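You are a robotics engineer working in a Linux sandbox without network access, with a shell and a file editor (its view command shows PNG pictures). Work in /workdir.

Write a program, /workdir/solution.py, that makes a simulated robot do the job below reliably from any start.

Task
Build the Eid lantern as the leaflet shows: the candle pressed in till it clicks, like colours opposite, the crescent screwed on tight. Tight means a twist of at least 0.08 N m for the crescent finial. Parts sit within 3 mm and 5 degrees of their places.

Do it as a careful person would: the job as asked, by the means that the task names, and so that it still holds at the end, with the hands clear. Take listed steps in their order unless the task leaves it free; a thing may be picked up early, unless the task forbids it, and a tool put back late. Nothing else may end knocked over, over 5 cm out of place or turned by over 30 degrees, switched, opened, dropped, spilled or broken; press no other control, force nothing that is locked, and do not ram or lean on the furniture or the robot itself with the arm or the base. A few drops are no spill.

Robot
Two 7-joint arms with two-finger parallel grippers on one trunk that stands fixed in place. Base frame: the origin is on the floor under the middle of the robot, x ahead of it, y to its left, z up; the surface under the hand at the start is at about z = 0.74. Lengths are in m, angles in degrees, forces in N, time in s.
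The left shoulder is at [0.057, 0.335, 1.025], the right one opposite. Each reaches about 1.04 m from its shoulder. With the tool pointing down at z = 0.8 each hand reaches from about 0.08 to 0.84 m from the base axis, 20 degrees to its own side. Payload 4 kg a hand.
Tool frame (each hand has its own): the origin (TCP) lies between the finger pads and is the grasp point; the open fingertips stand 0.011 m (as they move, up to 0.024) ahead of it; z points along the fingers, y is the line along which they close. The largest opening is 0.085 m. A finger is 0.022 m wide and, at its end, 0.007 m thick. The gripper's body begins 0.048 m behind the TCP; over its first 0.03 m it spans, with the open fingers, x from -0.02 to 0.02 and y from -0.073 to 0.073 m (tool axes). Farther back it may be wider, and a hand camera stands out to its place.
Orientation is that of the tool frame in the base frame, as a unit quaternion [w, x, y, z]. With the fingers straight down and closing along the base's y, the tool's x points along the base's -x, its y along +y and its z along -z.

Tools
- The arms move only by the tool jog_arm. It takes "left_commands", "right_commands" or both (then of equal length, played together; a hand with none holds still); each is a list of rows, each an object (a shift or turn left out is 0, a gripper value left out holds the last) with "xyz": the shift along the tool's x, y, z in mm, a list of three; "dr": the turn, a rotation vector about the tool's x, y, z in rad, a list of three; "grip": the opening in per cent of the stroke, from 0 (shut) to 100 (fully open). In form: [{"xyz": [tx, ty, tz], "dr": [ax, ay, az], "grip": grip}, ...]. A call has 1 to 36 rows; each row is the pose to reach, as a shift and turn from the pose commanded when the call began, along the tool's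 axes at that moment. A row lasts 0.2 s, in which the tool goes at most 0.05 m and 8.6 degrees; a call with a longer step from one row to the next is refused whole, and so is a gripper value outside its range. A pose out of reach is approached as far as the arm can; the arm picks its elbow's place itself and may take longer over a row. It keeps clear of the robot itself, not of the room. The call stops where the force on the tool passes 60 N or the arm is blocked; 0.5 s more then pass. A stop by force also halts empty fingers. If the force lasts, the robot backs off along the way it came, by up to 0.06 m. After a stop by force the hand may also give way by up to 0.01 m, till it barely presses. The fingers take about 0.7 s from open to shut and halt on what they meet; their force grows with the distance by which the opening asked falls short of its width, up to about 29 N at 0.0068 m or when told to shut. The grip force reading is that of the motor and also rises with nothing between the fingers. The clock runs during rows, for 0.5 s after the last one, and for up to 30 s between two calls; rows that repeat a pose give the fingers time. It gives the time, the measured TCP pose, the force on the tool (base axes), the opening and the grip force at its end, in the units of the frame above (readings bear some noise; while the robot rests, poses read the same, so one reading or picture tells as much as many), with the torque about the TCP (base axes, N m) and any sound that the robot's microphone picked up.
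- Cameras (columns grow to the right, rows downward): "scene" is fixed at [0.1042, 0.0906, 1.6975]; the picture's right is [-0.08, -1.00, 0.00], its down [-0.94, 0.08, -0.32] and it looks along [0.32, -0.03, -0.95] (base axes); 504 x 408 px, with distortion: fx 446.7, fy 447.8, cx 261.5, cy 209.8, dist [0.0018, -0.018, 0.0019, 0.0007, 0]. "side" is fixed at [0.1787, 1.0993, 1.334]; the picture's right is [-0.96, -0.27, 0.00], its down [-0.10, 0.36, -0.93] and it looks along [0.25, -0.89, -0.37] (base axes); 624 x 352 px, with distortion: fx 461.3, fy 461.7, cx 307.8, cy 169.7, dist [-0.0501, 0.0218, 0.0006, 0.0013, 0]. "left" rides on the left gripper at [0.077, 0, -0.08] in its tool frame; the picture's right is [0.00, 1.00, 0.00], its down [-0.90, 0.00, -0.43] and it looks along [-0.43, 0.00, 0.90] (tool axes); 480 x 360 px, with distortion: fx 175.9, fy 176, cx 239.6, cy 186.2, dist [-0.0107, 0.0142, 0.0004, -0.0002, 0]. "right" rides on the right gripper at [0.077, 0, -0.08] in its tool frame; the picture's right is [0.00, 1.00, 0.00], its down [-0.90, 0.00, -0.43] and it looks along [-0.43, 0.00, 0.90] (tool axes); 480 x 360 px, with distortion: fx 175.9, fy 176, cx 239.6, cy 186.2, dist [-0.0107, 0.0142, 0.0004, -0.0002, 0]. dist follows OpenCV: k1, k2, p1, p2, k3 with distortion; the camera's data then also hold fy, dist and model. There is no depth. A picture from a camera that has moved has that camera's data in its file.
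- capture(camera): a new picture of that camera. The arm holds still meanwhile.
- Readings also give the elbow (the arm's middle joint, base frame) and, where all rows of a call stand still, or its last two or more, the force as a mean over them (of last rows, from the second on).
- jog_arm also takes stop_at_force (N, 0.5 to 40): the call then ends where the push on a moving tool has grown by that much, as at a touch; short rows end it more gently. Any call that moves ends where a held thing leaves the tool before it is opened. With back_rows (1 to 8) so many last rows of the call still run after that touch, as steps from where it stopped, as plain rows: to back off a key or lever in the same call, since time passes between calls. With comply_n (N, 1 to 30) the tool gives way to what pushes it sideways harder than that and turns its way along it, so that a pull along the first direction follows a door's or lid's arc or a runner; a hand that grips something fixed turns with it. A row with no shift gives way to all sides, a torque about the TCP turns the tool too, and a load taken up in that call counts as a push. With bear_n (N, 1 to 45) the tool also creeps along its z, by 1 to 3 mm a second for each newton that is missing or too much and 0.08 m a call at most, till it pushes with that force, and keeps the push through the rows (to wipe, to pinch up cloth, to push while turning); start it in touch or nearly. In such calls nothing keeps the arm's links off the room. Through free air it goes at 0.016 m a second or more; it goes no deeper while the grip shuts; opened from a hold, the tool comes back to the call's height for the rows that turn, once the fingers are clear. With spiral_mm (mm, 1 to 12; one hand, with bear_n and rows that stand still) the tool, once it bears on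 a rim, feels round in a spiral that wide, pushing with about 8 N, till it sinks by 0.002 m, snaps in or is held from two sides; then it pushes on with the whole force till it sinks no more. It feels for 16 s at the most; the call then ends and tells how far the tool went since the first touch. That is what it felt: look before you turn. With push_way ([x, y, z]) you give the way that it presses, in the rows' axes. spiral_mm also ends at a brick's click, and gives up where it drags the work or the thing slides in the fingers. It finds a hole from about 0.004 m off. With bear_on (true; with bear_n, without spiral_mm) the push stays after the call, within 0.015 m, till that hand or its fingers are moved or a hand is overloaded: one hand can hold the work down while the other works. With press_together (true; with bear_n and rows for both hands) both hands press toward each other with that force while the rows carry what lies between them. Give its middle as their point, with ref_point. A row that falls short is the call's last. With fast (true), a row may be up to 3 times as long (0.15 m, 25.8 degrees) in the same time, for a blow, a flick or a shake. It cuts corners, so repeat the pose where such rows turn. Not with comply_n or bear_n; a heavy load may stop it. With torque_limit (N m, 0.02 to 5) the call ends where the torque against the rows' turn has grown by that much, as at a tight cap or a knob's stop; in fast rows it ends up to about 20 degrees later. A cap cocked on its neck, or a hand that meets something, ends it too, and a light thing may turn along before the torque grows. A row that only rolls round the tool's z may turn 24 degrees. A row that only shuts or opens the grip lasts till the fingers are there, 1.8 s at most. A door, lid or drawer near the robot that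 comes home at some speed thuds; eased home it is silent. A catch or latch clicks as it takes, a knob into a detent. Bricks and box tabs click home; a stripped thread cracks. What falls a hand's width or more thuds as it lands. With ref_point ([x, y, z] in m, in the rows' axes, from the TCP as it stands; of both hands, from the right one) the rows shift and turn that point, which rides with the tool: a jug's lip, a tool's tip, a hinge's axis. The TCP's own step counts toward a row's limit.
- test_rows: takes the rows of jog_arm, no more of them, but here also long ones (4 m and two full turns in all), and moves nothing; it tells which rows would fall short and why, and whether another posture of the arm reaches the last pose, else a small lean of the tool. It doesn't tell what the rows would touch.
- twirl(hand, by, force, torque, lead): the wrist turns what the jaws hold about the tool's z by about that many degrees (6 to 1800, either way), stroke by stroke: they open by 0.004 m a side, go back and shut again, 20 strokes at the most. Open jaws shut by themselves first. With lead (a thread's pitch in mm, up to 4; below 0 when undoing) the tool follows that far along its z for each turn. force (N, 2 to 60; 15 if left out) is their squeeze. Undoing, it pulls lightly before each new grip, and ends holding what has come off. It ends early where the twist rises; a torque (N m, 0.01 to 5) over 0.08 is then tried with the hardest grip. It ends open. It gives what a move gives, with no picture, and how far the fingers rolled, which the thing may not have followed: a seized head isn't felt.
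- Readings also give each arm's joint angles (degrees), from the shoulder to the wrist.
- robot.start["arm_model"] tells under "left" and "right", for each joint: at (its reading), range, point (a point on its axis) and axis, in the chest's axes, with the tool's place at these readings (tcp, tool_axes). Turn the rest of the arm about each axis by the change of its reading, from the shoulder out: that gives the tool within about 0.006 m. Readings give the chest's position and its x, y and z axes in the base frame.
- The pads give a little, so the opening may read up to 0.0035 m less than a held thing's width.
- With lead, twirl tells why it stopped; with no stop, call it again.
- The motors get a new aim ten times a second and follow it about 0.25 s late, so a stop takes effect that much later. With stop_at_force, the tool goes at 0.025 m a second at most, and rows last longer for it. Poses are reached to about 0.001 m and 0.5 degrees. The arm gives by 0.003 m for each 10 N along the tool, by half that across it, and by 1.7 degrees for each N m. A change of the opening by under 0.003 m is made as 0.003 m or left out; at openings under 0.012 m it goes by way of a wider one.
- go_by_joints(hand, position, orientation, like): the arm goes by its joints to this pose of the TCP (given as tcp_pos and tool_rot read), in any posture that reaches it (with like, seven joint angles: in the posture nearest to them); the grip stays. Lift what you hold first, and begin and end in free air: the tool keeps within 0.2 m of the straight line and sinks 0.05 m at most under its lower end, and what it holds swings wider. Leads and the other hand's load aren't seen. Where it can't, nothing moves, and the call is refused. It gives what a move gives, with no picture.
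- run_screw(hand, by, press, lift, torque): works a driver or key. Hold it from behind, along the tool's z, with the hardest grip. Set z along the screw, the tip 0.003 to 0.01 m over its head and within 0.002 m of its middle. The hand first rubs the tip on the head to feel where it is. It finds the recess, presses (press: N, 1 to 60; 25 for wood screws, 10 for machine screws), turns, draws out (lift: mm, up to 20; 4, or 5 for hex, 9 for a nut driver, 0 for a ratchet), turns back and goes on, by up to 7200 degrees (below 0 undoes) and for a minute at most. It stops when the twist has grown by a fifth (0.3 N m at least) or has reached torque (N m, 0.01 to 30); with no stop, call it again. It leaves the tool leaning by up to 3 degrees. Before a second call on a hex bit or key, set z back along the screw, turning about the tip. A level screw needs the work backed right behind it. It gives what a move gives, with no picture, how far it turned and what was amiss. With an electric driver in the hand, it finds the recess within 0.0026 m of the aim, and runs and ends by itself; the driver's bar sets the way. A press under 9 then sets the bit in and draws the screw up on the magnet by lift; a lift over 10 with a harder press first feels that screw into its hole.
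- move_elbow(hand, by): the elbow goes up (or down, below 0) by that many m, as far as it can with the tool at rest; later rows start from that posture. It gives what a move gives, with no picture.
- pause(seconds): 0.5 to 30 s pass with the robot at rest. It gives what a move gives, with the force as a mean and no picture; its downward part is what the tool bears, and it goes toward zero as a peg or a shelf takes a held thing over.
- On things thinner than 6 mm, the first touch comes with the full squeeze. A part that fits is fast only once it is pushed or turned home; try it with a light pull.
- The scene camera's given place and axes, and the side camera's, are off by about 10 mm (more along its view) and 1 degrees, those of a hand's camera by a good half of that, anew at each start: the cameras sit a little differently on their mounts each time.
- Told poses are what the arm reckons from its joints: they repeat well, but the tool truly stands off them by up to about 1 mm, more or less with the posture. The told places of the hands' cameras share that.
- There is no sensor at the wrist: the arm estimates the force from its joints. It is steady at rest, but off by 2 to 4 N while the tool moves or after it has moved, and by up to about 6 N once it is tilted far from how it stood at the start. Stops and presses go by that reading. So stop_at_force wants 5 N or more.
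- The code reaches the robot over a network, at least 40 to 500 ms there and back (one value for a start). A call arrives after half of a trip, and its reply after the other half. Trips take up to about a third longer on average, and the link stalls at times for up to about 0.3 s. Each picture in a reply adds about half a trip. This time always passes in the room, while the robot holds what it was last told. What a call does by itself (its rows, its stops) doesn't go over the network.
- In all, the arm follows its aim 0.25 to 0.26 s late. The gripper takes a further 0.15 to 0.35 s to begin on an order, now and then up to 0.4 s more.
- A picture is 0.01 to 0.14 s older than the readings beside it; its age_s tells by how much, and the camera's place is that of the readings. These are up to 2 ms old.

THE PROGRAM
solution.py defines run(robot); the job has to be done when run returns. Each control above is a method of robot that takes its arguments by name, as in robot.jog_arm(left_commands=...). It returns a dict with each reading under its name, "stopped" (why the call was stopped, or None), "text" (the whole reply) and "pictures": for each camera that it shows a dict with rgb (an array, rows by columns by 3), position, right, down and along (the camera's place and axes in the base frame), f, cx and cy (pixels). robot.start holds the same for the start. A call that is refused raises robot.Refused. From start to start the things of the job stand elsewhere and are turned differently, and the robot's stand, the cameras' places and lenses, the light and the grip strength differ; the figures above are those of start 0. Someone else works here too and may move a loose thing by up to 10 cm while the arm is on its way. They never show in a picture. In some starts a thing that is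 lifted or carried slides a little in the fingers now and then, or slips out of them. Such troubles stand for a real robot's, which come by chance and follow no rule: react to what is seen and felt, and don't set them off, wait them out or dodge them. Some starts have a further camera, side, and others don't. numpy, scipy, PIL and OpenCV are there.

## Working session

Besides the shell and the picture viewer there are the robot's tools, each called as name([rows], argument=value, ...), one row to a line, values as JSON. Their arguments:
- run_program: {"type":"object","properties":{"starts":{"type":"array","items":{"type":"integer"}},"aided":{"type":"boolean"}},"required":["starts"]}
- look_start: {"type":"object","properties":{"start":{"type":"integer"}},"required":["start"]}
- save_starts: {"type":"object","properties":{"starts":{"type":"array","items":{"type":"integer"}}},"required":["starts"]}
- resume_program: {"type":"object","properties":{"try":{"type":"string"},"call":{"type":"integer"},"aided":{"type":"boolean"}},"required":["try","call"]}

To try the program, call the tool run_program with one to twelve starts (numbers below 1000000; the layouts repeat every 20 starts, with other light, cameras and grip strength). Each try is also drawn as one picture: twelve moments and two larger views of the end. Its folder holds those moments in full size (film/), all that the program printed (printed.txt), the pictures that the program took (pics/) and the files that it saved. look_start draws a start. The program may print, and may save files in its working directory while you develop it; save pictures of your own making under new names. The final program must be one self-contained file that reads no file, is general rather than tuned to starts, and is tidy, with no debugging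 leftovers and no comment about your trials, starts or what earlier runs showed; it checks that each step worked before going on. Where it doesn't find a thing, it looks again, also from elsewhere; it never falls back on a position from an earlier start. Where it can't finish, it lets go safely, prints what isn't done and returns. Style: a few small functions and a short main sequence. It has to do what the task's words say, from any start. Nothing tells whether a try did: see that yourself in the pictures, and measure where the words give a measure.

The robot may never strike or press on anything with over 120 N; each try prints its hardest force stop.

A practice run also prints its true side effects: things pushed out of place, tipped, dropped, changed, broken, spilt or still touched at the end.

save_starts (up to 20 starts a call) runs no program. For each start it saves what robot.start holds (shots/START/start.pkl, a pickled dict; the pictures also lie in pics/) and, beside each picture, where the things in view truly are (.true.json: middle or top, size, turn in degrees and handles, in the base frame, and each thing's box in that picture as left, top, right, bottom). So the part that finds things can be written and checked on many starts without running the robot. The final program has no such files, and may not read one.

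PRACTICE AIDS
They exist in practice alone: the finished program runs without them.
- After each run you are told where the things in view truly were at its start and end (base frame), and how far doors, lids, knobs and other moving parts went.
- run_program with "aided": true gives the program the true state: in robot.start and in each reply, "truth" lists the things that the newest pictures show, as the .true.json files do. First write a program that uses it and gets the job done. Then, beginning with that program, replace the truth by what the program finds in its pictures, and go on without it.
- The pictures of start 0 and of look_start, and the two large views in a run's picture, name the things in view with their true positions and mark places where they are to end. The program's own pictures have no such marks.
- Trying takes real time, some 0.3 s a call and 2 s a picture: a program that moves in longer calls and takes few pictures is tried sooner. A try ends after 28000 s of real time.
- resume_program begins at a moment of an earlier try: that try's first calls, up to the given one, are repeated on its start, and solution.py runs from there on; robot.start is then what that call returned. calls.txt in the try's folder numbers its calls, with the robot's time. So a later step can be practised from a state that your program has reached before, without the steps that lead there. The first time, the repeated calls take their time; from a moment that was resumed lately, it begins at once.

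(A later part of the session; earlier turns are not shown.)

View /workdir/v/scenes0.png

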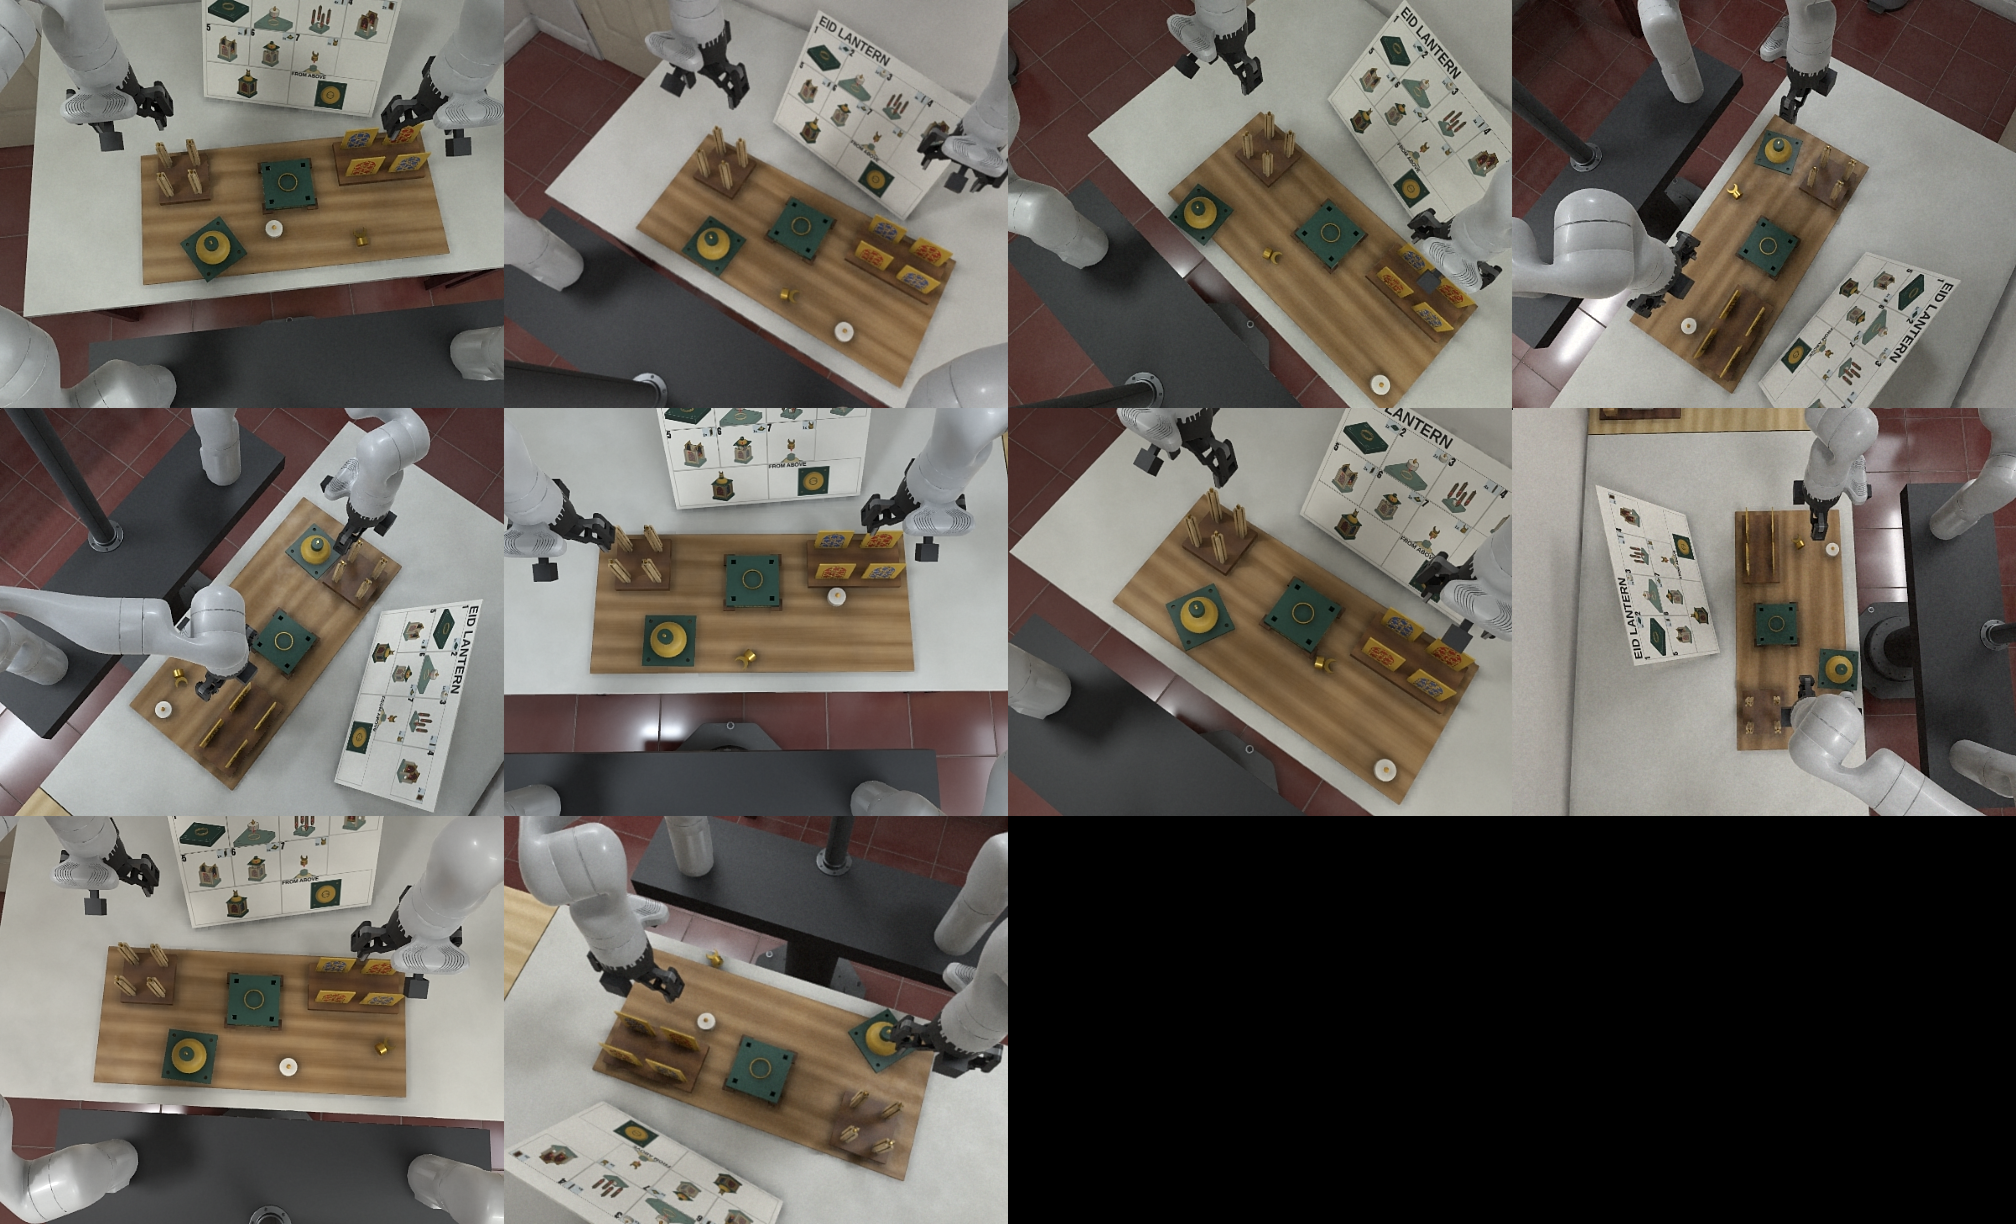

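View /workdir/v/scenes1.png

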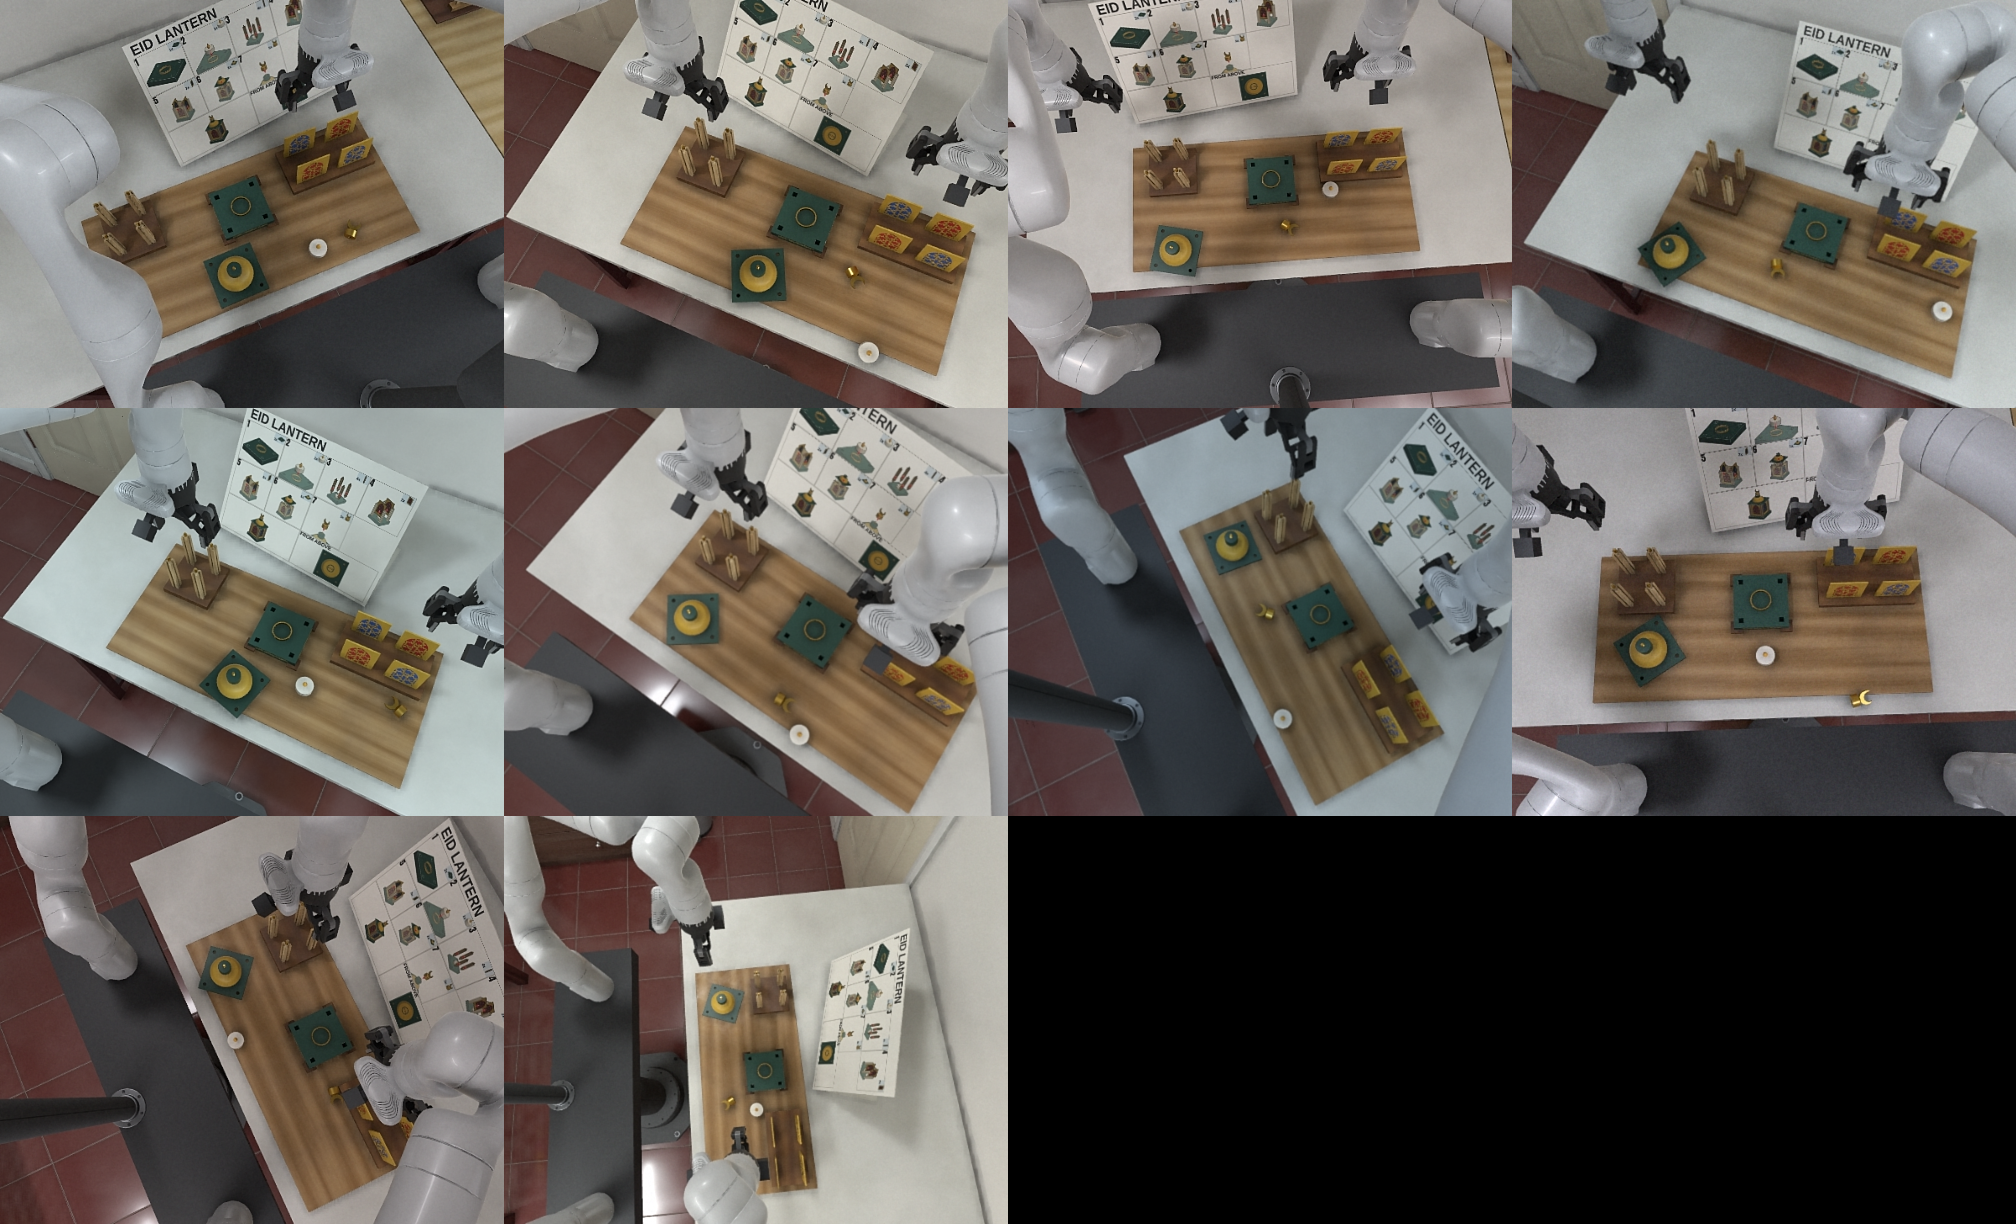

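```bash
cd /workdir; cat > dev/tab2.py <<'E'
import json,pickle,numpy as np,glob
for s in range(20):
    T={}
    for f in glob.glob(f'shots/{s}/pics/*.true.json'):
        for x in json.load(open(f))['things']:
            T[(x['name'],tuple(x['centre']))]=x
    b=[x for x in T.values() if x['name']=='lantern base'][0]
    c=np.array(b['centre'])
    out=f"{s:2d} base {b['centre']} {b['yaw']} "
    for n in ['lantern roof','battery candle','crescent finial','leaflet']:
        x=[x for x in T.values() if x['name']==n][0]
        out+=f" | {n.split()[-1]} {np.round(np.array(x['centre'])[:2]-c[:2],3)} z{x['centre'][2]} {x['yaw']} {x['tilt']}"
    print(out)
    print('      ',sorted((x['name'][:3],*np.round(np.array(x['centre'])[:2]-c[:2],3).tolist(),x['yaw']) for x in T.values() if 'pane' in x['name'] or 'post' in x['name']))
E
python3 dev/tab2.py
```

```text
 0 base [0.467, 0.007, 0.759] -90.0  | roof [-0.131  0.181] z0.778 121.0 0 | candle [-0.103  0.043] z0.764 23.0 0 | finial [-0.141 -0.146] z0.759 94.0 90 | leaflet [ 0.303 -0.048] z0.873 -104.0 0
       [('blu', 0.005, -0.27, -90.0), ('blu', 0.075, -0.17, -90.0), ('cor', 0.005, 0.205, -90.0), ('cor', 0.005, 0.27, -90.0), ('cor', 0.075, 0.205, -90.0), ('cor', 0.075, 0.27, -90.0), ('red', 0.005, -0.17, -90.0), ('red', 0.075, -0.27, -90.0)]
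 1 base [0.417, -0.093, 0.759] -90.0  | roof [-0.136  0.153] z0.778 86.0 0 | candle [-0.157 -0.191] z0.764 -62.0 0 | finial [-0.149 -0.056] z0.759 16.0 90 | leaflet [ 0.281 -0.012] z0.873 -102.0 0
       [('blu', 0.005, -0.27, -90.0), ('blu', 0.075, -0.17, -90.0), ('cor', 0.005, 0.205, -90.0), ('cor', 0.005, 0.27, -90.0), ('cor', 0.075, 0.205, -90.0), ('cor', 0.075, 0.27, -90.0), ('red', 0.005, -0.17, -90.0), ('red', 0.075, -0.27, -90.0)]
 2 base [0.467, -0.043, 0.759] -90.0  | roof [-0.174  0.245] z0.778 -82.0 0 | candle [-0.161 -0.289] z0.764 70.0 0 | finial [-0.128  0.057] z0.759 19.0 90 | leaflet [0.299 0.018] z0.873 -105.0 0
       [('blu', 0.005, -0.27, -90.0), ('blu', 0.075, -0.17, -90.0), ('cor', 0.005, 0.205, -90.0), ('cor', 0.005, 0.27, -90.0), ('cor', 0.075, 0.205, -90.0), ('cor', 0.075, 0.27, -90.0), ('red', 0.005, -0.17, -90.0), ('red', 0.075, -0.27, -90.0)]
 3 base [0.517, 0.057, 0.759] -90.0  | roof [-0.121  0.242] z0.778 -76.0 0 | candle [-0.058 -0.267] z0.764 35.0 0 | finial [-0.156  0.079] z0.759 -106.0 90 | leaflet [ 0.282 -0.095] z0.873 -99.0 0
       [('blu', 0.005, -0.27, -90.0), ('blu', 0.075, -0.17, -90.0), ('cor', 0.005, 0.205, -90.0), ('cor', 0.005, 0.27, -90.0), ('cor', 0.075, 0.205, -90.0), ('cor', 0.075, 0.27, -90.0), ('red', 0.005, -0.17, -90.0), ('red', 0.075, -0.27, -90.0)]
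 4 base [0.467, 0.057, 0.759] -90.0  | roof [-0.08   0.236] z0.778 -96.0 0 | candle [-0.121 -0.297] z0.764 -22.0 0 | finial [-0.139 -0.218] z0.759 57.0 90 | leaflet [0.302 0.047] z0.873 -70.0 0
       [('blu', 0.005, -0.27, -90.0), ('blu', 0.075, -0.17, -90.0), ('cor', 0.005, 0.205, -90.0), ('cor', 0.005, 0.27, -90.0), ('cor', 0.075, 0.205, -90.0), ('cor', 0.075, 0.27, -90.0), ('red', 0.005, -0.17, -90.0), ('red', 0.075, -0.27, -90.0)]
 5 base [0.517, -0.093, 0.759] -90.0  | roof [-0.127  0.176] z0.778 89.0 0 | candle [-0.036 -0.18 ] z0.764 -134.0 0 | finial [-0.169  0.015] z0.759 -139.0 90 | leaflet [ 0.288 -0.029] z0.873 -85.0 0
       [('blu', 0.005, -0.27, -90.0), ('blu', 0.075, -0.17, -90.0), ('cor', 0.005, 0.205, -90.0), ('cor', 0.005, 0.27, -90.0), ('cor', 0.075, 0.205, -90.0), ('cor', 0.075, 0.27, -90.0), ('red', 0.005, -0.17, -90.0), ('red', 0.075, -0.27, -90.0)]
 6 base [0.467, 0.007, 0.759] -90.0  | roof [-0.118  0.17 ] z0.778 150.0 0 | candle [-0.16  -0.285] z0.764 -137.0 0 | finial [-0.059 -0.091] z0.759 19.0 90 | leaflet [ 0.276 -0.078] z0.873 -93.0 0
       [('blu', 0.005, -0.27, -90.0), ('blu', 0.075, -0.17, -90.0), ('cor', 0.005, 0.205, -90.0), ('cor', 0.005, 0.27, -90.0), ('cor', 0.075, 0.205, -90.0), ('cor', 0.075, 0.27, -90.0), ('red', 0.005, -0.17, -90.0), ('red', 0.075, -0.27, -90.0)]
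 7 base [0.567, -0.043, 0.759] -90.0  | roof [-0.169  0.129] z0.778 -96.0 0 | candle [-0.166 -0.212] z0.764 -68.0 0 | finial [-0.069 -0.238] z0.759 30.0 90 | leaflet [ 0.304 -0.105] z0.873 -76.0 0
       [('blu', 0.005, -0.27, -90.0), ('blu', 0.075, -0.17, -90.0), ('cor', 0.005, 0.205, -90.0), ('cor', 0.005, 0.27, -90.0), ('cor', 0.075, 0.205, -90.0), ('cor', 0.075, 0.27, -90.0), ('red', 0.005, -0.17, -90.0), ('red', 0.075, -0.27, -90.0)]
 8 base [0.417, 0.057, 0.759] -90.0  | roof [-0.129  0.134] z0.778 175.0 0 | candle [-0.143 -0.081] z0.764 0.0 0 | finial [-0.088 -0.29 ] z0.759 33.0 90 | leaflet [ 0.301 -0.037] z0.873 -79.0 0
       [('blu', 0.005, -0.27, -90.0), ('blu', 0.075, -0.17, -90.0), ('cor', 0.005, 0.205, -90.0), ('cor', 0.005, 0.27, -90.0), ('cor', 0.075, 0.205, -90.0), ('cor', 0.075, 0.27, -90.0), ('red', 0.005, -0.17, -90.0), ('red', 0.075, -0.27, -90.0)]
 9 base [0.517, 0.007, 0.759] -90.0  | roof [-0.152  0.226] z0.778 140.0 0 | candle [-0.061 -0.146] z0.764 -152.0 0 | finial [-0.215 -0.188] z0.753 -37.0 90 | leaflet [ 0.293 -0.093] z0.873 -98.0 0
       [('blu', 0.005, -0.27, -90.0), ('blu', 0.075, -0.17, -90.0), ('cor', 0.005, 0.205, -90.0), ('cor', 0.005, 0.27, -90.0), ('cor', 0.075, 0.205, -90.0), ('cor', 0.075, 0.27, -90.0), ('red', 0.005, -0.17, -90.0), ('red', 0.075, -0.27, -90.0)]
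10 base [0.417, 0.107, 0.759] -90.0  | roof [-0.132  0.064] z0.778 -89.0 0 | candle [-0.148 -0.117] z0.764 -59.0 0 | finial [-0.138 -0.202] z0.759 47.0 90 | leaflet [ 0.274 -0.105] z0.873 -83.0 0
       [('blu', 0.005, -0.27, -90.0), ('blu', 0.075, -0.17, -90.0), ('cor', 0.005, 0.205, -90.0), ('cor', 0.005, 0.27, -90.0), ('cor', 0.075, 0.205, -90.0), ('cor', 0.075, 0.27, -90.0), ('red', 0.005, -0.17, -90.0), ('red', 0.075, -0.27, -90.0)]
11 base [0.467, 0.007, 0.759] -90.0  | roof [-0.146  0.046] z0.778 -65.0 0 | candle [-0.206 -0.206] z0.762 -3.0 14 | finial [-0.078 -0.135] z0.759 -43.0 90 | leaflet [0.288 0.099] z0.873 -101.0 0
       [('blu', 0.005, -0.27, -90.0), ('blu', 0.075, -0.17, -90.0), ('cor', 0.005, 0.205, -90.0), ('cor', 0.005, 0.27, -90.0), ('cor', 0.075, 0.205, -90.0), ('cor', 0.075, 0.27, -90.0), ('red', 0.005, -0.17, -90.0), ('red', 0.075, -0.27, -90.0)]
12 base [0.417, 0.007, 0.759] -90.0  | roof [-0.152  0.235] z0.778 -103.0 0 | candle [-0.034 -0.141] z0.764 78.0 0 | finial [-0.118 -0.035] z0.759 -35.0 90 | leaflet [0.3   0.134] z0.873 -83.0 0
       [('blu', 0.005, -0.27, -90.0), ('blu', 0.075, -0.17, -90.0), ('cor', 0.005, 0.205, -90.0), ('cor', 0.005, 0.27, -90.0), ('cor', 0.075, 0.205, -90.0), ('cor', 0.075, 0.27, -90.0), ('red', 0.005, -0.17, -90.0), ('red', 0.075, -0.27, -90.0)]
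13 base [0.467, -0.043, 0.759] -90.0  | roof [-0.148  0.279] z0.778 -123.0 0 | candle [-0.076 -0.293] z0.764 153.0 0 | finial [-0.107  0.052] z0.759 -64.0 90 | leaflet [ 0.282 -0.044] z0.873 -90.0 0
       [('blu', 0.005, -0.27, -90.0), ('blu', 0.075, -0.17, -90.0), ('cor', 0.005, 0.205, -90.0), ('cor', 0.005, 0.27, -90.0), ('cor', 0.075, 0.205, -90.0), ('cor', 0.075, 0.27, -90.0), ('red', 0.005, -0.17, -90.0), ('red', 0.075, -0.27, -90.0)]
14 base [0.517, 0.007, 0.759] -90.0  | roof [-0.144  0.044] z0.778 75.0 0 | candle [-0.09  -0.093] z0.764 73.0 0 | finial [-0.05 -0.28] z0.759 158.0 90 | leaflet [0.274 0.052] z0.873 -98.0 0
       [('blu', 0.005, -0.27, -90.0), ('blu', 0.075, -0.17, -90.0), ('cor', 0.005, 0.205, -90.0), ('cor', 0.005, 0.27, -90.0), ('cor', 0.075, 0.205, -90.0), ('cor', 0.075, 0.27, -90.0), ('red', 0.005, -0.17, -90.0), ('red', 0.075, -0.27, -90.0)]
15 base [0.467, 0.007, 0.759] -90.0  | roof [-0.119  0.226] z0.778 -144.0 0 | candle [-0.191 -0.088] z0.764 -159.0 0 | finial [-0.155 -0.03 ] z0.759 3.0 90 | leaflet [0.282 0.061] z0.873 -97.0 0
       [('blu', 0.005, -0.27, -90.0), ('blu', 0.075, -0.17, -90.0), ('cor', 0.005, 0.205, -90.0), ('cor', 0.005, 0.27, -90.0), ('cor', 0.075, 0.205, -90.0), ('cor', 0.075, 0.27, -90.0), ('red', 0.005, -0.17, -90.0), ('red', 0.075, -0.27, -90.0)]
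16 base [0.417, 0.007, 0.759] -90.0  | roof [-0.099  0.242] z0.778 -5.0 0 | candle [-0.176 -0.16 ] z0.764 -132.0 0 | finial [-0.104  0.062] z0.759 -138.0 90 | leaflet [0.298 0.011] z0.873 -85.0 0
       [('blu', 0.005, -0.27, -90.0), ('blu', 0.075, -0.17, -90.0), ('cor', 0.005, 0.205, -90.0), ('cor', 0.005, 0.27, -90.0), ('cor', 0.075, 0.205, -90.0), ('cor', 0.075, 0.27, -90.0), ('red', 0.005, -0.17, -90.0), ('red', 0.075, -0.27, -90.0)]
17 base [0.417, 0.057, 0.759] -90.0  | roof [-0.093  0.229] z0.778 122.0 0 | candle [-0.113 -0.006] z0.764 -149.0 0 | finial [-0.204 -0.191] z0.753 15.0 90 | leaflet [ 0.291 -0.09 ] z0.873 -81.0 0
       [('blu', 0.005, -0.27, -90.0), ('blu', 0.075, -0.17, -90.0), ('cor', 0.005, 0.205, -90.0), ('cor', 0.005, 0.27, -90.0), ('cor', 0.075, 0.205, -90.0), ('cor', 0.075, 0.27, -90.0), ('red', 0.005, -0.17, -90.0), ('red', 0.075, -0.27, -90.0)]
18 base [0.417, -0.043, 0.759] -90.0  | roof [-0.134  0.235] z0.778 139.0 0 | candle [-0.181  0.076] z0.764 -64.0 0 | finial [-0.029 -0.135] z0.759 -8.0 90 | leaflet [0.285 0.06 ] z0.873 -98.0 0
       [('blu', 0.005, -0.27, -90.0), ('blu', 0.075, -0.17, -90.0), ('cor', 0.005, 0.205, -90.0), ('cor', 0.005, 0.27, -90.0), ('cor', 0.075, 0.205, -90.0), ('cor', 0.075, 0.27, -90.0), ('red', 0.005, -0.17, -90.0), ('red', 0.075, -0.27, -90.0)]Traceback (most recent call last):
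  File "/workdir/dev/tab2.py", line 11, in <module>
    x=[x for x in T.values() if x['name']==n][0]
      ~~~~~~~~~~~~~~~~~~~~~~~~~~~~~~~~~~~~~~~^^^
IndexError: list index out of range
```

```bash
cd /workdir; cat > dev/lib0.py <<'E'
import numpy as np, cv2, pickle, json, time
from scipy.spatial.transform import Rotation as Rot

def quat_R(q): return Rot.from_quat([q[1],q[2],q[3],q[0]]).as_matrix()
def R_quat(R):
    q=Rot.from_matrix(R).as_quat(); return [float(q[3]),float(q[0]),float(q[1]),float(q[2])]
def rz(a): return Rot.from_euler('z',a,degrees=True).as_matrix()
def ry(a): return Rot.from_euler('y',a,degrees=True).as_matrix()
def rx(a): return Rot.from_euler('x',a,degrees=True).as_matrix()
DOWN=np.diag([-1.,1,-1])
def down(yaw=0,pitch=0): return rz(yaw)@DOWN@ry(pitch)

class Arm:
    def __init__(s,bot,side):
        s.bot=bot; s.side=side; s.sync()
    def sync(s):
        s.p,s.R=s.pos(),s.rot()
    def get(s,k): return s.bot.last[s.side+'_'+k]
    def pos(s): return np.array(s.get('tcp_pos'))
    def rot(s): return quat_R(s.get('tool_rot'))
    def rows(s,way,step=0.04,ang=7.5,grip=None):
        rows=[]; p0,R0=s.p,s.R
        for p1,R1 in way:
            rv=Rot.from_matrix(R0.T@R1).as_rotvec()
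            n=max(1,int(np.ceil(max(np.linalg.norm(p1-p0)/step,np.degrees(np.linalg.norm(rv))/ang))))
            for i in range(1,n+1):
                rows.append((p0+(p1-p0)*i/n,R0@Rot.from_rotvec(rv*i/n).as_matrix()))
            p0,R0=p1,R1
        return rows
    def play(s,rows,grip=None,**kw):
        r=None
        while rows:
            part,rows=rows[:36],rows[36:]
            cmd=[{'xyz':(1000*s.R.T@(p-s.p)).tolist(),'dr':Rot.from_matrix(s.R.T@R).as_rotvec().tolist()} for p,R in part]
            if grip is not None:
                for c in cmd: c['grip']=grip
            r=s.bot.call('jog_arm',**{s.side+'_commands':cmd},**kw)
            if r['stopped']:
                print('STOP',r['stopped']); s.sync(); return r
            s.p,s.R=part[-1]
        return r
    def go(s,p,R=None,step=0.04,grip=None,hold=0,**kw):
        R=s.R if R is None else R
        p=np.array(p,float)
        return s.play(s.rows([(p,R)],step)+[(p,R)]*hold,grip,**kw)
    def grip(s,g):
        return s.play([(s.p,s.R)],g)
    def show(s,tag=''):
        print(tag,s.side,'t',s.bot.last['time'],'cmd',s.p.round(4),'is',s.pos(),'F',s.get('contact_force'),'T',s.get('torque'),'open',s.get('opening'),s.get('finger_force'),'J',s.get('joint angles'))

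class Bot:
    def __init__(s,robot):
        s.robot=robot; s.last=dict(robot.start); s.shots=[]
        s.L=Arm(s,'left'); s.Rr=Arm(s,'right')
    def call(s,name,**kw):
        r=getattr(s.robot,name)(**kw); s.last.update(r); return r
    def shot(s,cam,tag=None):
        r=s.call('capture',camera=cam); p=r['pictures'][cam]
        if tag:
            pickle.dump({'pic':p,'last':{k:v for k,v in s.last.items() if k!='pictures'}},open(f'shot_{tag}.pkl','wb'))
        return p
def truth(robot,name):
    t=robot.start['truth']
    return t
E
cat > dev/e1.py <<'E'
def cam_pose(target,dist,yaw,pitch):
    R=down(yaw,pitch)
    a=R@np.array([-0.43,0,0.9]); a/=np.linalg.norm(a)
    c=np.array(target)-a*dist
    return c-R@np.array([0.077,0,-0.08]),R
def run(robot):
    b=Bot(robot); L,R=b.L,b.Rr
    print(robot.start.get('truth'))
    r=R.go([0.4,-0.35,1.07]); print(r['text']); print(r.keys(), r['pictures'].keys())
    lc=np.array([0.77,-0.041,0.873]); u=np.array([np.cos(np.radians(-104)),np.sin(np.radians(-104)),0])
    n=np.array([np.cos(np.radians(-14)),np.sin(np.radians(-14)),0]); up=n*0.588+np.array([0,0,0.81])
    L.go([0.5,0.1,1.05],down(-14,-25))
    for k,(a,v,d) in enumerate([(0,0,0.25),(-0.14,0.07,0.15),(-0.04,0.07,0.15),(0.05,0.07,0.15),(0.14,0.07,0.15),(0.1,-0.02,0.15),(0.0,-0.02,0.15),(-0.12,-0.02,0.15),(-0.08,-0.08,0.16),(0.08,-0.08,0.16)]):
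        p,Rm=cam_pose(lc+u*a+up*(v+0.02),d,-14,-25)
        L.go(p,Rm); L.show(k); b.shot('left',f'leaf{k}')
E
cat dev/lib0.py dev/e1.py > solution.py; python3 -c "
exec(open('solution.py').read())
print(down(0,-25)[:,2], cam_pose([0.77,0,0.873],0.15,0,-25))"
```

```text
[ 0.42261826  0.         -0.90630779] (array([0.75778916, 0.        , 0.92837307]), array([[-0.90630779,  0.        ,  0.42261826],
       [ 0.        ,  1.        ,  0.        ],
       [-0.42261826,  0.        , -0.90630779]]))
```

```bash
cd /workdir; sed -i 's/,0.15)/,0.17)/g; s/,0.16)/,0.18)/g' dev/e1.py; cat dev/lib0.py dev/e1.py > solution.py
```

```text
(no output)
```

run_program(starts=[0], aided=true)

```text
start 0: the program ran to its end; ended at 21 s after 22 calls; force stops 0; side effects: none; picture: runs/002_start0/film.png
truly, at the start (base frame, m): corner post middle [0.472, 0.277, 0.812], turned -90.0 degrees; corner post middle [0.472, 0.212, 0.812], turned -90.0 degrees; corner post middle [0.542, 0.277, 0.812], turned -90.0 degrees; corner post middle [0.542, 0.212, 0.812], turned -90.0 degrees; red window pane middle [0.472, -0.163, 0.797], turned -90.0 degrees; blue window pane middle [0.472, -0.263, 0.797], turned -90.0 degrees; red window pane middle [0.542, -0.263, 0.797], turned -90.0 degrees; blue window pane middle [0.542, -0.163, 0.797], turned -90.0 degrees; lantern roof middle [0.336, 0.188, 0.778], turned 121.0 degrees; battery candle middle [0.364, 0.05, 0.764], turned 23.0 degrees; crescent finial middle [0.326, -0.139, 0.759], turned 94.0 degrees; lantern jig middle [0.427, 0.007, 0.751], turned -90.0 degrees; lantern base middle [0.467, 0.007, 0.759], turned -90.0 degrees; leaflet middle [0.77, -0.041, 0.873], turned -104.0 degrees
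truly, at the end (base frame, m): corner post middle [0.472, 0.277, 0.812], turned -90.0 degrees; corner post middle [0.472, 0.212, 0.812], turned -90.0 degrees; corner post middle [0.542, 0.277, 0.812], turned -90.0 degrees; corner post middle [0.542, 0.212, 0.812], turned -90.0 degrees; red window pane middle [0.472, -0.163, 0.797], turned -90.0 degrees; blue window pane middle [0.472, -0.263, 0.797], turned -90.0 degrees; red window pane middle [0.542, -0.263, 0.797], turned -90.0 degrees; blue window pane middle [0.542, -0.163, 0.797], turned -90.0 degrees; lantern roof middle [0.336, 0.188, 0.778], turned 121.0 degrees; battery candle middle [0.364, 0.05, 0.764], turned 23.0 degrees; crescent finial middle [0.326, -0.139, 0.759], turned 94.0 degrees; leaflet middle [0.77, -0.041, 0.873], turned -104.0 degrees; lantern base middle [0.467, 0.007, 0.759], turned -90.0 degrees; lantern jig middle [0.427, 0.007, 0.751], turned -90.0 degrees

right_opening: 0.0853
right_finger_force: 0.1
right_joint angles: [-51.4, 9.2, -55.0, 96.3, 7.5, 78.4, 175.3]
right_elbow: [0.0919, -0.383, 1.441]
right joints allow a turn about the tool's z of: [350.0, 0.0]
chest position: [0.0001, -0.0001, 1.0248]
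chest axes: [[1.0, 0.0, 0.0], [0.0, 1.0, 0.0], [0.0, 0.0, 1.0]]
dict_keys(['stopped', 'text', 'time', 'left_tcp_pos', 'left_tool_rot', 'left_contact_force', 'left_torque', 'left_opening', 'left_finger_force', 'left_joint angles', 'left_elbow', 'right_tcp_pos', 'right_tool_rot', 'right_contact_force', 'right_torque', 'right_opening', 'right_finger_force', 'right_joint angles', 'right_elbow', "right joints allow a turn about the tool's z of", 'chest position', 'chest axes', 'truth', 'pictures']) dict_keys([])
0 left t 5.2 cmd [ 0.6947 -0.0222  1.0081] is [ 0.695  -0.023   1.0075] F [-1.0, 1.8, 0.5] T [-0.09, -0.13, -0.26] open 0.0853 0.1 J [15.6, 50.1, -44.5, 52.3, 47.5, 67.9, 141.2]
1 left t 7.0 cmd [0.8284 0.0887 1.014 ] is [0.8285 0.0886 1.0132] F [-0.2, 1.2, 1.0] T [-0.11, 0.01, -0.08] open 0.0853 0.1 J [13.4, 64.5, -44.8, 14.6, 45.1, 80.4, 170.0]
2 left t 8.7 cmd [ 0.8042 -0.0083  1.014 ] is [0.8056 0.0031 1.0135] F [0.2, 0.5, 1.0] T [0.07, 0.08, -0.15] open 0.0853 0.1 J [24.5, 68.0, -41.4, 3.8, 46.0, 84.3, 167.3]
3 left t 9.8 cmd [ 0.7824 -0.0956  1.014 ] is [ 0.799  -0.016   1.0124] F [-0.9, 1.4, 0.5] T [0.04, -0.2, -0.2] open 0.0853 0.0 J [27.0, 69.0, -40.7, 1.1, 46.2, 85.1, 166.9]
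4 left t 10.8 cmd [ 0.7606 -0.183   1.014 ] is [ 0.7927 -0.0339  1.0116] F [-0.9, 2.1, 0.9] T [-0.06, -0.19, -0.33] open 0.0853 0.0 J [28.5, 69.1, -40.2, 1.2, 46.2, 84.7, 165.6]
5 left t 12.9 cmd [ 0.719  -0.1313  0.9411] is [0.7519 0.0182 0.9378] F [-1.5, 1.7, 2.4] T [0.04, -0.17, -0.17] open 0.0853 0.0 J [13.2, 53.9, -34.0, 54.2, 41.0, 55.5, 147.8]
6 left t 15.0 cmd [ 0.7432 -0.0343  0.9411] is [0.7768 0.1134 0.9369] F [0.6, 0.9, 0.1] T [0.1, 0.0, -0.22] open 0.0853 0.1 J [2.4, 52.8, -36.4, 58.0, 39.3, 52.8, 156.0]
7 left t 16.5 cmd [0.7722 0.0821 0.9411] is [0.806  0.2303 0.9355] F [0.3, 0.1, 1.5] T [0.08, -0.06, -0.11] open 0.0853 0.0 J [-9.6, 54.4, -40.0, 56.5, 37.0, 52.9, 168.4]
8 left t 18.4 cmd [0.7208 0.0537 0.8988] is [0.756  0.2016 0.894 ] F [-0.3, 0.0, 0.7] T [0.12, -0.07, -0.11] open 0.0853 0.0 J [-8.6, 50.4, -36.5, 72.9, 40.0, 41.3, 158.1]
9 left t 20.7 cmd [ 0.6821 -0.1015  0.8988] is [0.717  0.0475 0.8952] F [-0.2, 0.8, 1.4] T [0.05, -0.04, -0.32] open 0.0853 0.0 J [10.0, 49.9, -31.2, 70.7, 42.7, 44.0, 141.7]
```

```bash
cd /workdir; ls runs/002_start0 runs/002_start0/pics; cat runs/002_start0/calls.txt | head; head -c 3000 runs/002_start0/printed.txt | tail -c 1500; cat > dev/mont.py <<'E'
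import sys,cv2,numpy as np,glob
# mont.py out cols scale rot files...
out,cols,sc,rot=sys.argv[1],int(sys.argv[2]),float(sys.argv[3]),int(sys.argv[4])
ims=[]
for f in sys.argv[5:]:
    if f.endswith('.pkl'):
        import pickle; im=np.ascontiguousarray(pickle.load(open(f,'rb'))['pic']['rgb'][:,:,::-1])
    else: im=cv2.imread(f)
    if rot: im=im[::-1,::-1]
    im=cv2.resize(im,None,fx=sc,fy=sc,interpolation=cv2.INTER_CUBIC)
    cv2.putText(im,f.split('/')[-1][:-4],(4,14),0,0.5,(0,255,255),1)
    ims.append(im)
h=max(i.shape[0] for i in ims); w=max(i.shape[1] for i in ims)
ims=[cv2.copyMakeBorder(i,0,h-i.shape[0],0,w-i.shape[1],0) for i in ims]
while len(ims)%cols: ims.append(np.zeros_like(ims[0]))
cv2.imwrite(out,np.vstack([np.hstack(ims[i:i+cols]) for i in range(0,len(ims),cols)]))
E
python3 dev/mont.py v/a.png 2 2 1 runs/002_start0/shot_leaf{0,2,5,6}.pkl
```

```text
runs/002_start0:
calls.txt
film
film.png
pics
printed.txt
shot_leaf0.pkl
shot_leaf1.pkl
shot_leaf2.pkl
shot_leaf3.pkl
shot_leaf4.pkl
shot_leaf5.pkl
shot_leaf6.pkl
shot_leaf7.pkl
shot_leaf8.pkl
shot_leaf9.pkl
solution.py

runs/002_start0/pics:
000_left.json
000_left.png
000_right.json
000_right.png
000_scene.json
000_scene.png
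000_side.json
000_side.png
005_left.json
005_left.png
007_left.json
007_left.png
009_left.json
009_left.png
011_left.json
011_left.png
014_left.json
014_left.png
016_left.json
016_left.png
018_left.json
018_left.png
021_left.json
021_left.png
023_left.json
023_left.png
025_left.json
025_left.png
1 1.8 s jog_arm
2 3.4 s jog_arm
3 5.2 s jog_arm
4 5.3 s capture
5 7.0 s jog_arm
6 7.1 s capture
7 8.7 s jog_arm
8 8.8 s capture
9 9.8 s jog_arm
10 9.9 s capture
': [0.326, -0.139, 0.759], 'size': [0.028, 0.026, 0.038], 'yaw': 94.0, 'tilt': 90, 'foot_top_z': [0.746, 0.772]}, {'name': 'lantern jig', 'centre': [0.427, 0.007, 0.751], 'size': [0.68, 0.31, 0.022], 'yaw': -90.0, 'tilt': 0, 'foot_top_z': [0.74, 0.762]}, {'name': 'lantern base', 'centre': [0.467, 0.007, 0.759], 'size': [0.112, 0.112, 0.026], 'yaw': -90.0, 'tilt': 0, 'foot_top_z': [0.746, 0.772]}, {'name': 'leaflet', 'centre': [0.77, -0.041, 0.873], 'size': [0.42, 0.193, 0.265], 'yaw': -104.0, 'tilt': 0, 'foot_top_z': [0.74, 1.005]}]
time: 1.8
left_tcp_pos: [0.4686, 0.2747, 1.0827]
left_tool_rot: [0.0, 0.0, 1.0, 0.0]
left_contact_force: [-0.1, -0.3, 0.9]
left_torque: [0.02, -0.01, -0.05]
left_opening: 0.0853
left_finger_force: 0.1
left_joint angles: [-31.0, 22.5, -57.4, 82.3, 18.9, 85.3, 154.0]
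left_elbow: [0.189, 0.4169, 1.4161]
right_tcp_pos: [0.4, -0.3502, 1.07]
right_tool_rot: [0.002, -0.001, 1.0, 0.001]
right_contact_force: [2.0, 1.3, -1.5]
right_torque: [-0.26, 0.33, -0.05]
right_opening: 0.0853
right_finger_force: 0.1
right_joint angles: [-51.4, 9.2, -55.0, 96.3, 7.5, 78.4, 175.3]
right_elbow: [0.0919, -0.383, 1.441]
right joints allow a turn about the tool's z of: [350.0, 0.0]
chest position: [0.0001, -0.0001, 1.0248]
chest axes: [[1.0, 0.0, 0.0], [0.0, 1.0, 0.0], [0.0, 0.0, 1.0]]
dict_keys(['stopped', 'text', 'time', 'left_tcp_pos', 'left_tool_rot', 'left_contact_force', 'left_torque', 'left_opening', 'left_finger_force', 'left_joint angles', 'left_elbow', 'right_tcp_
```

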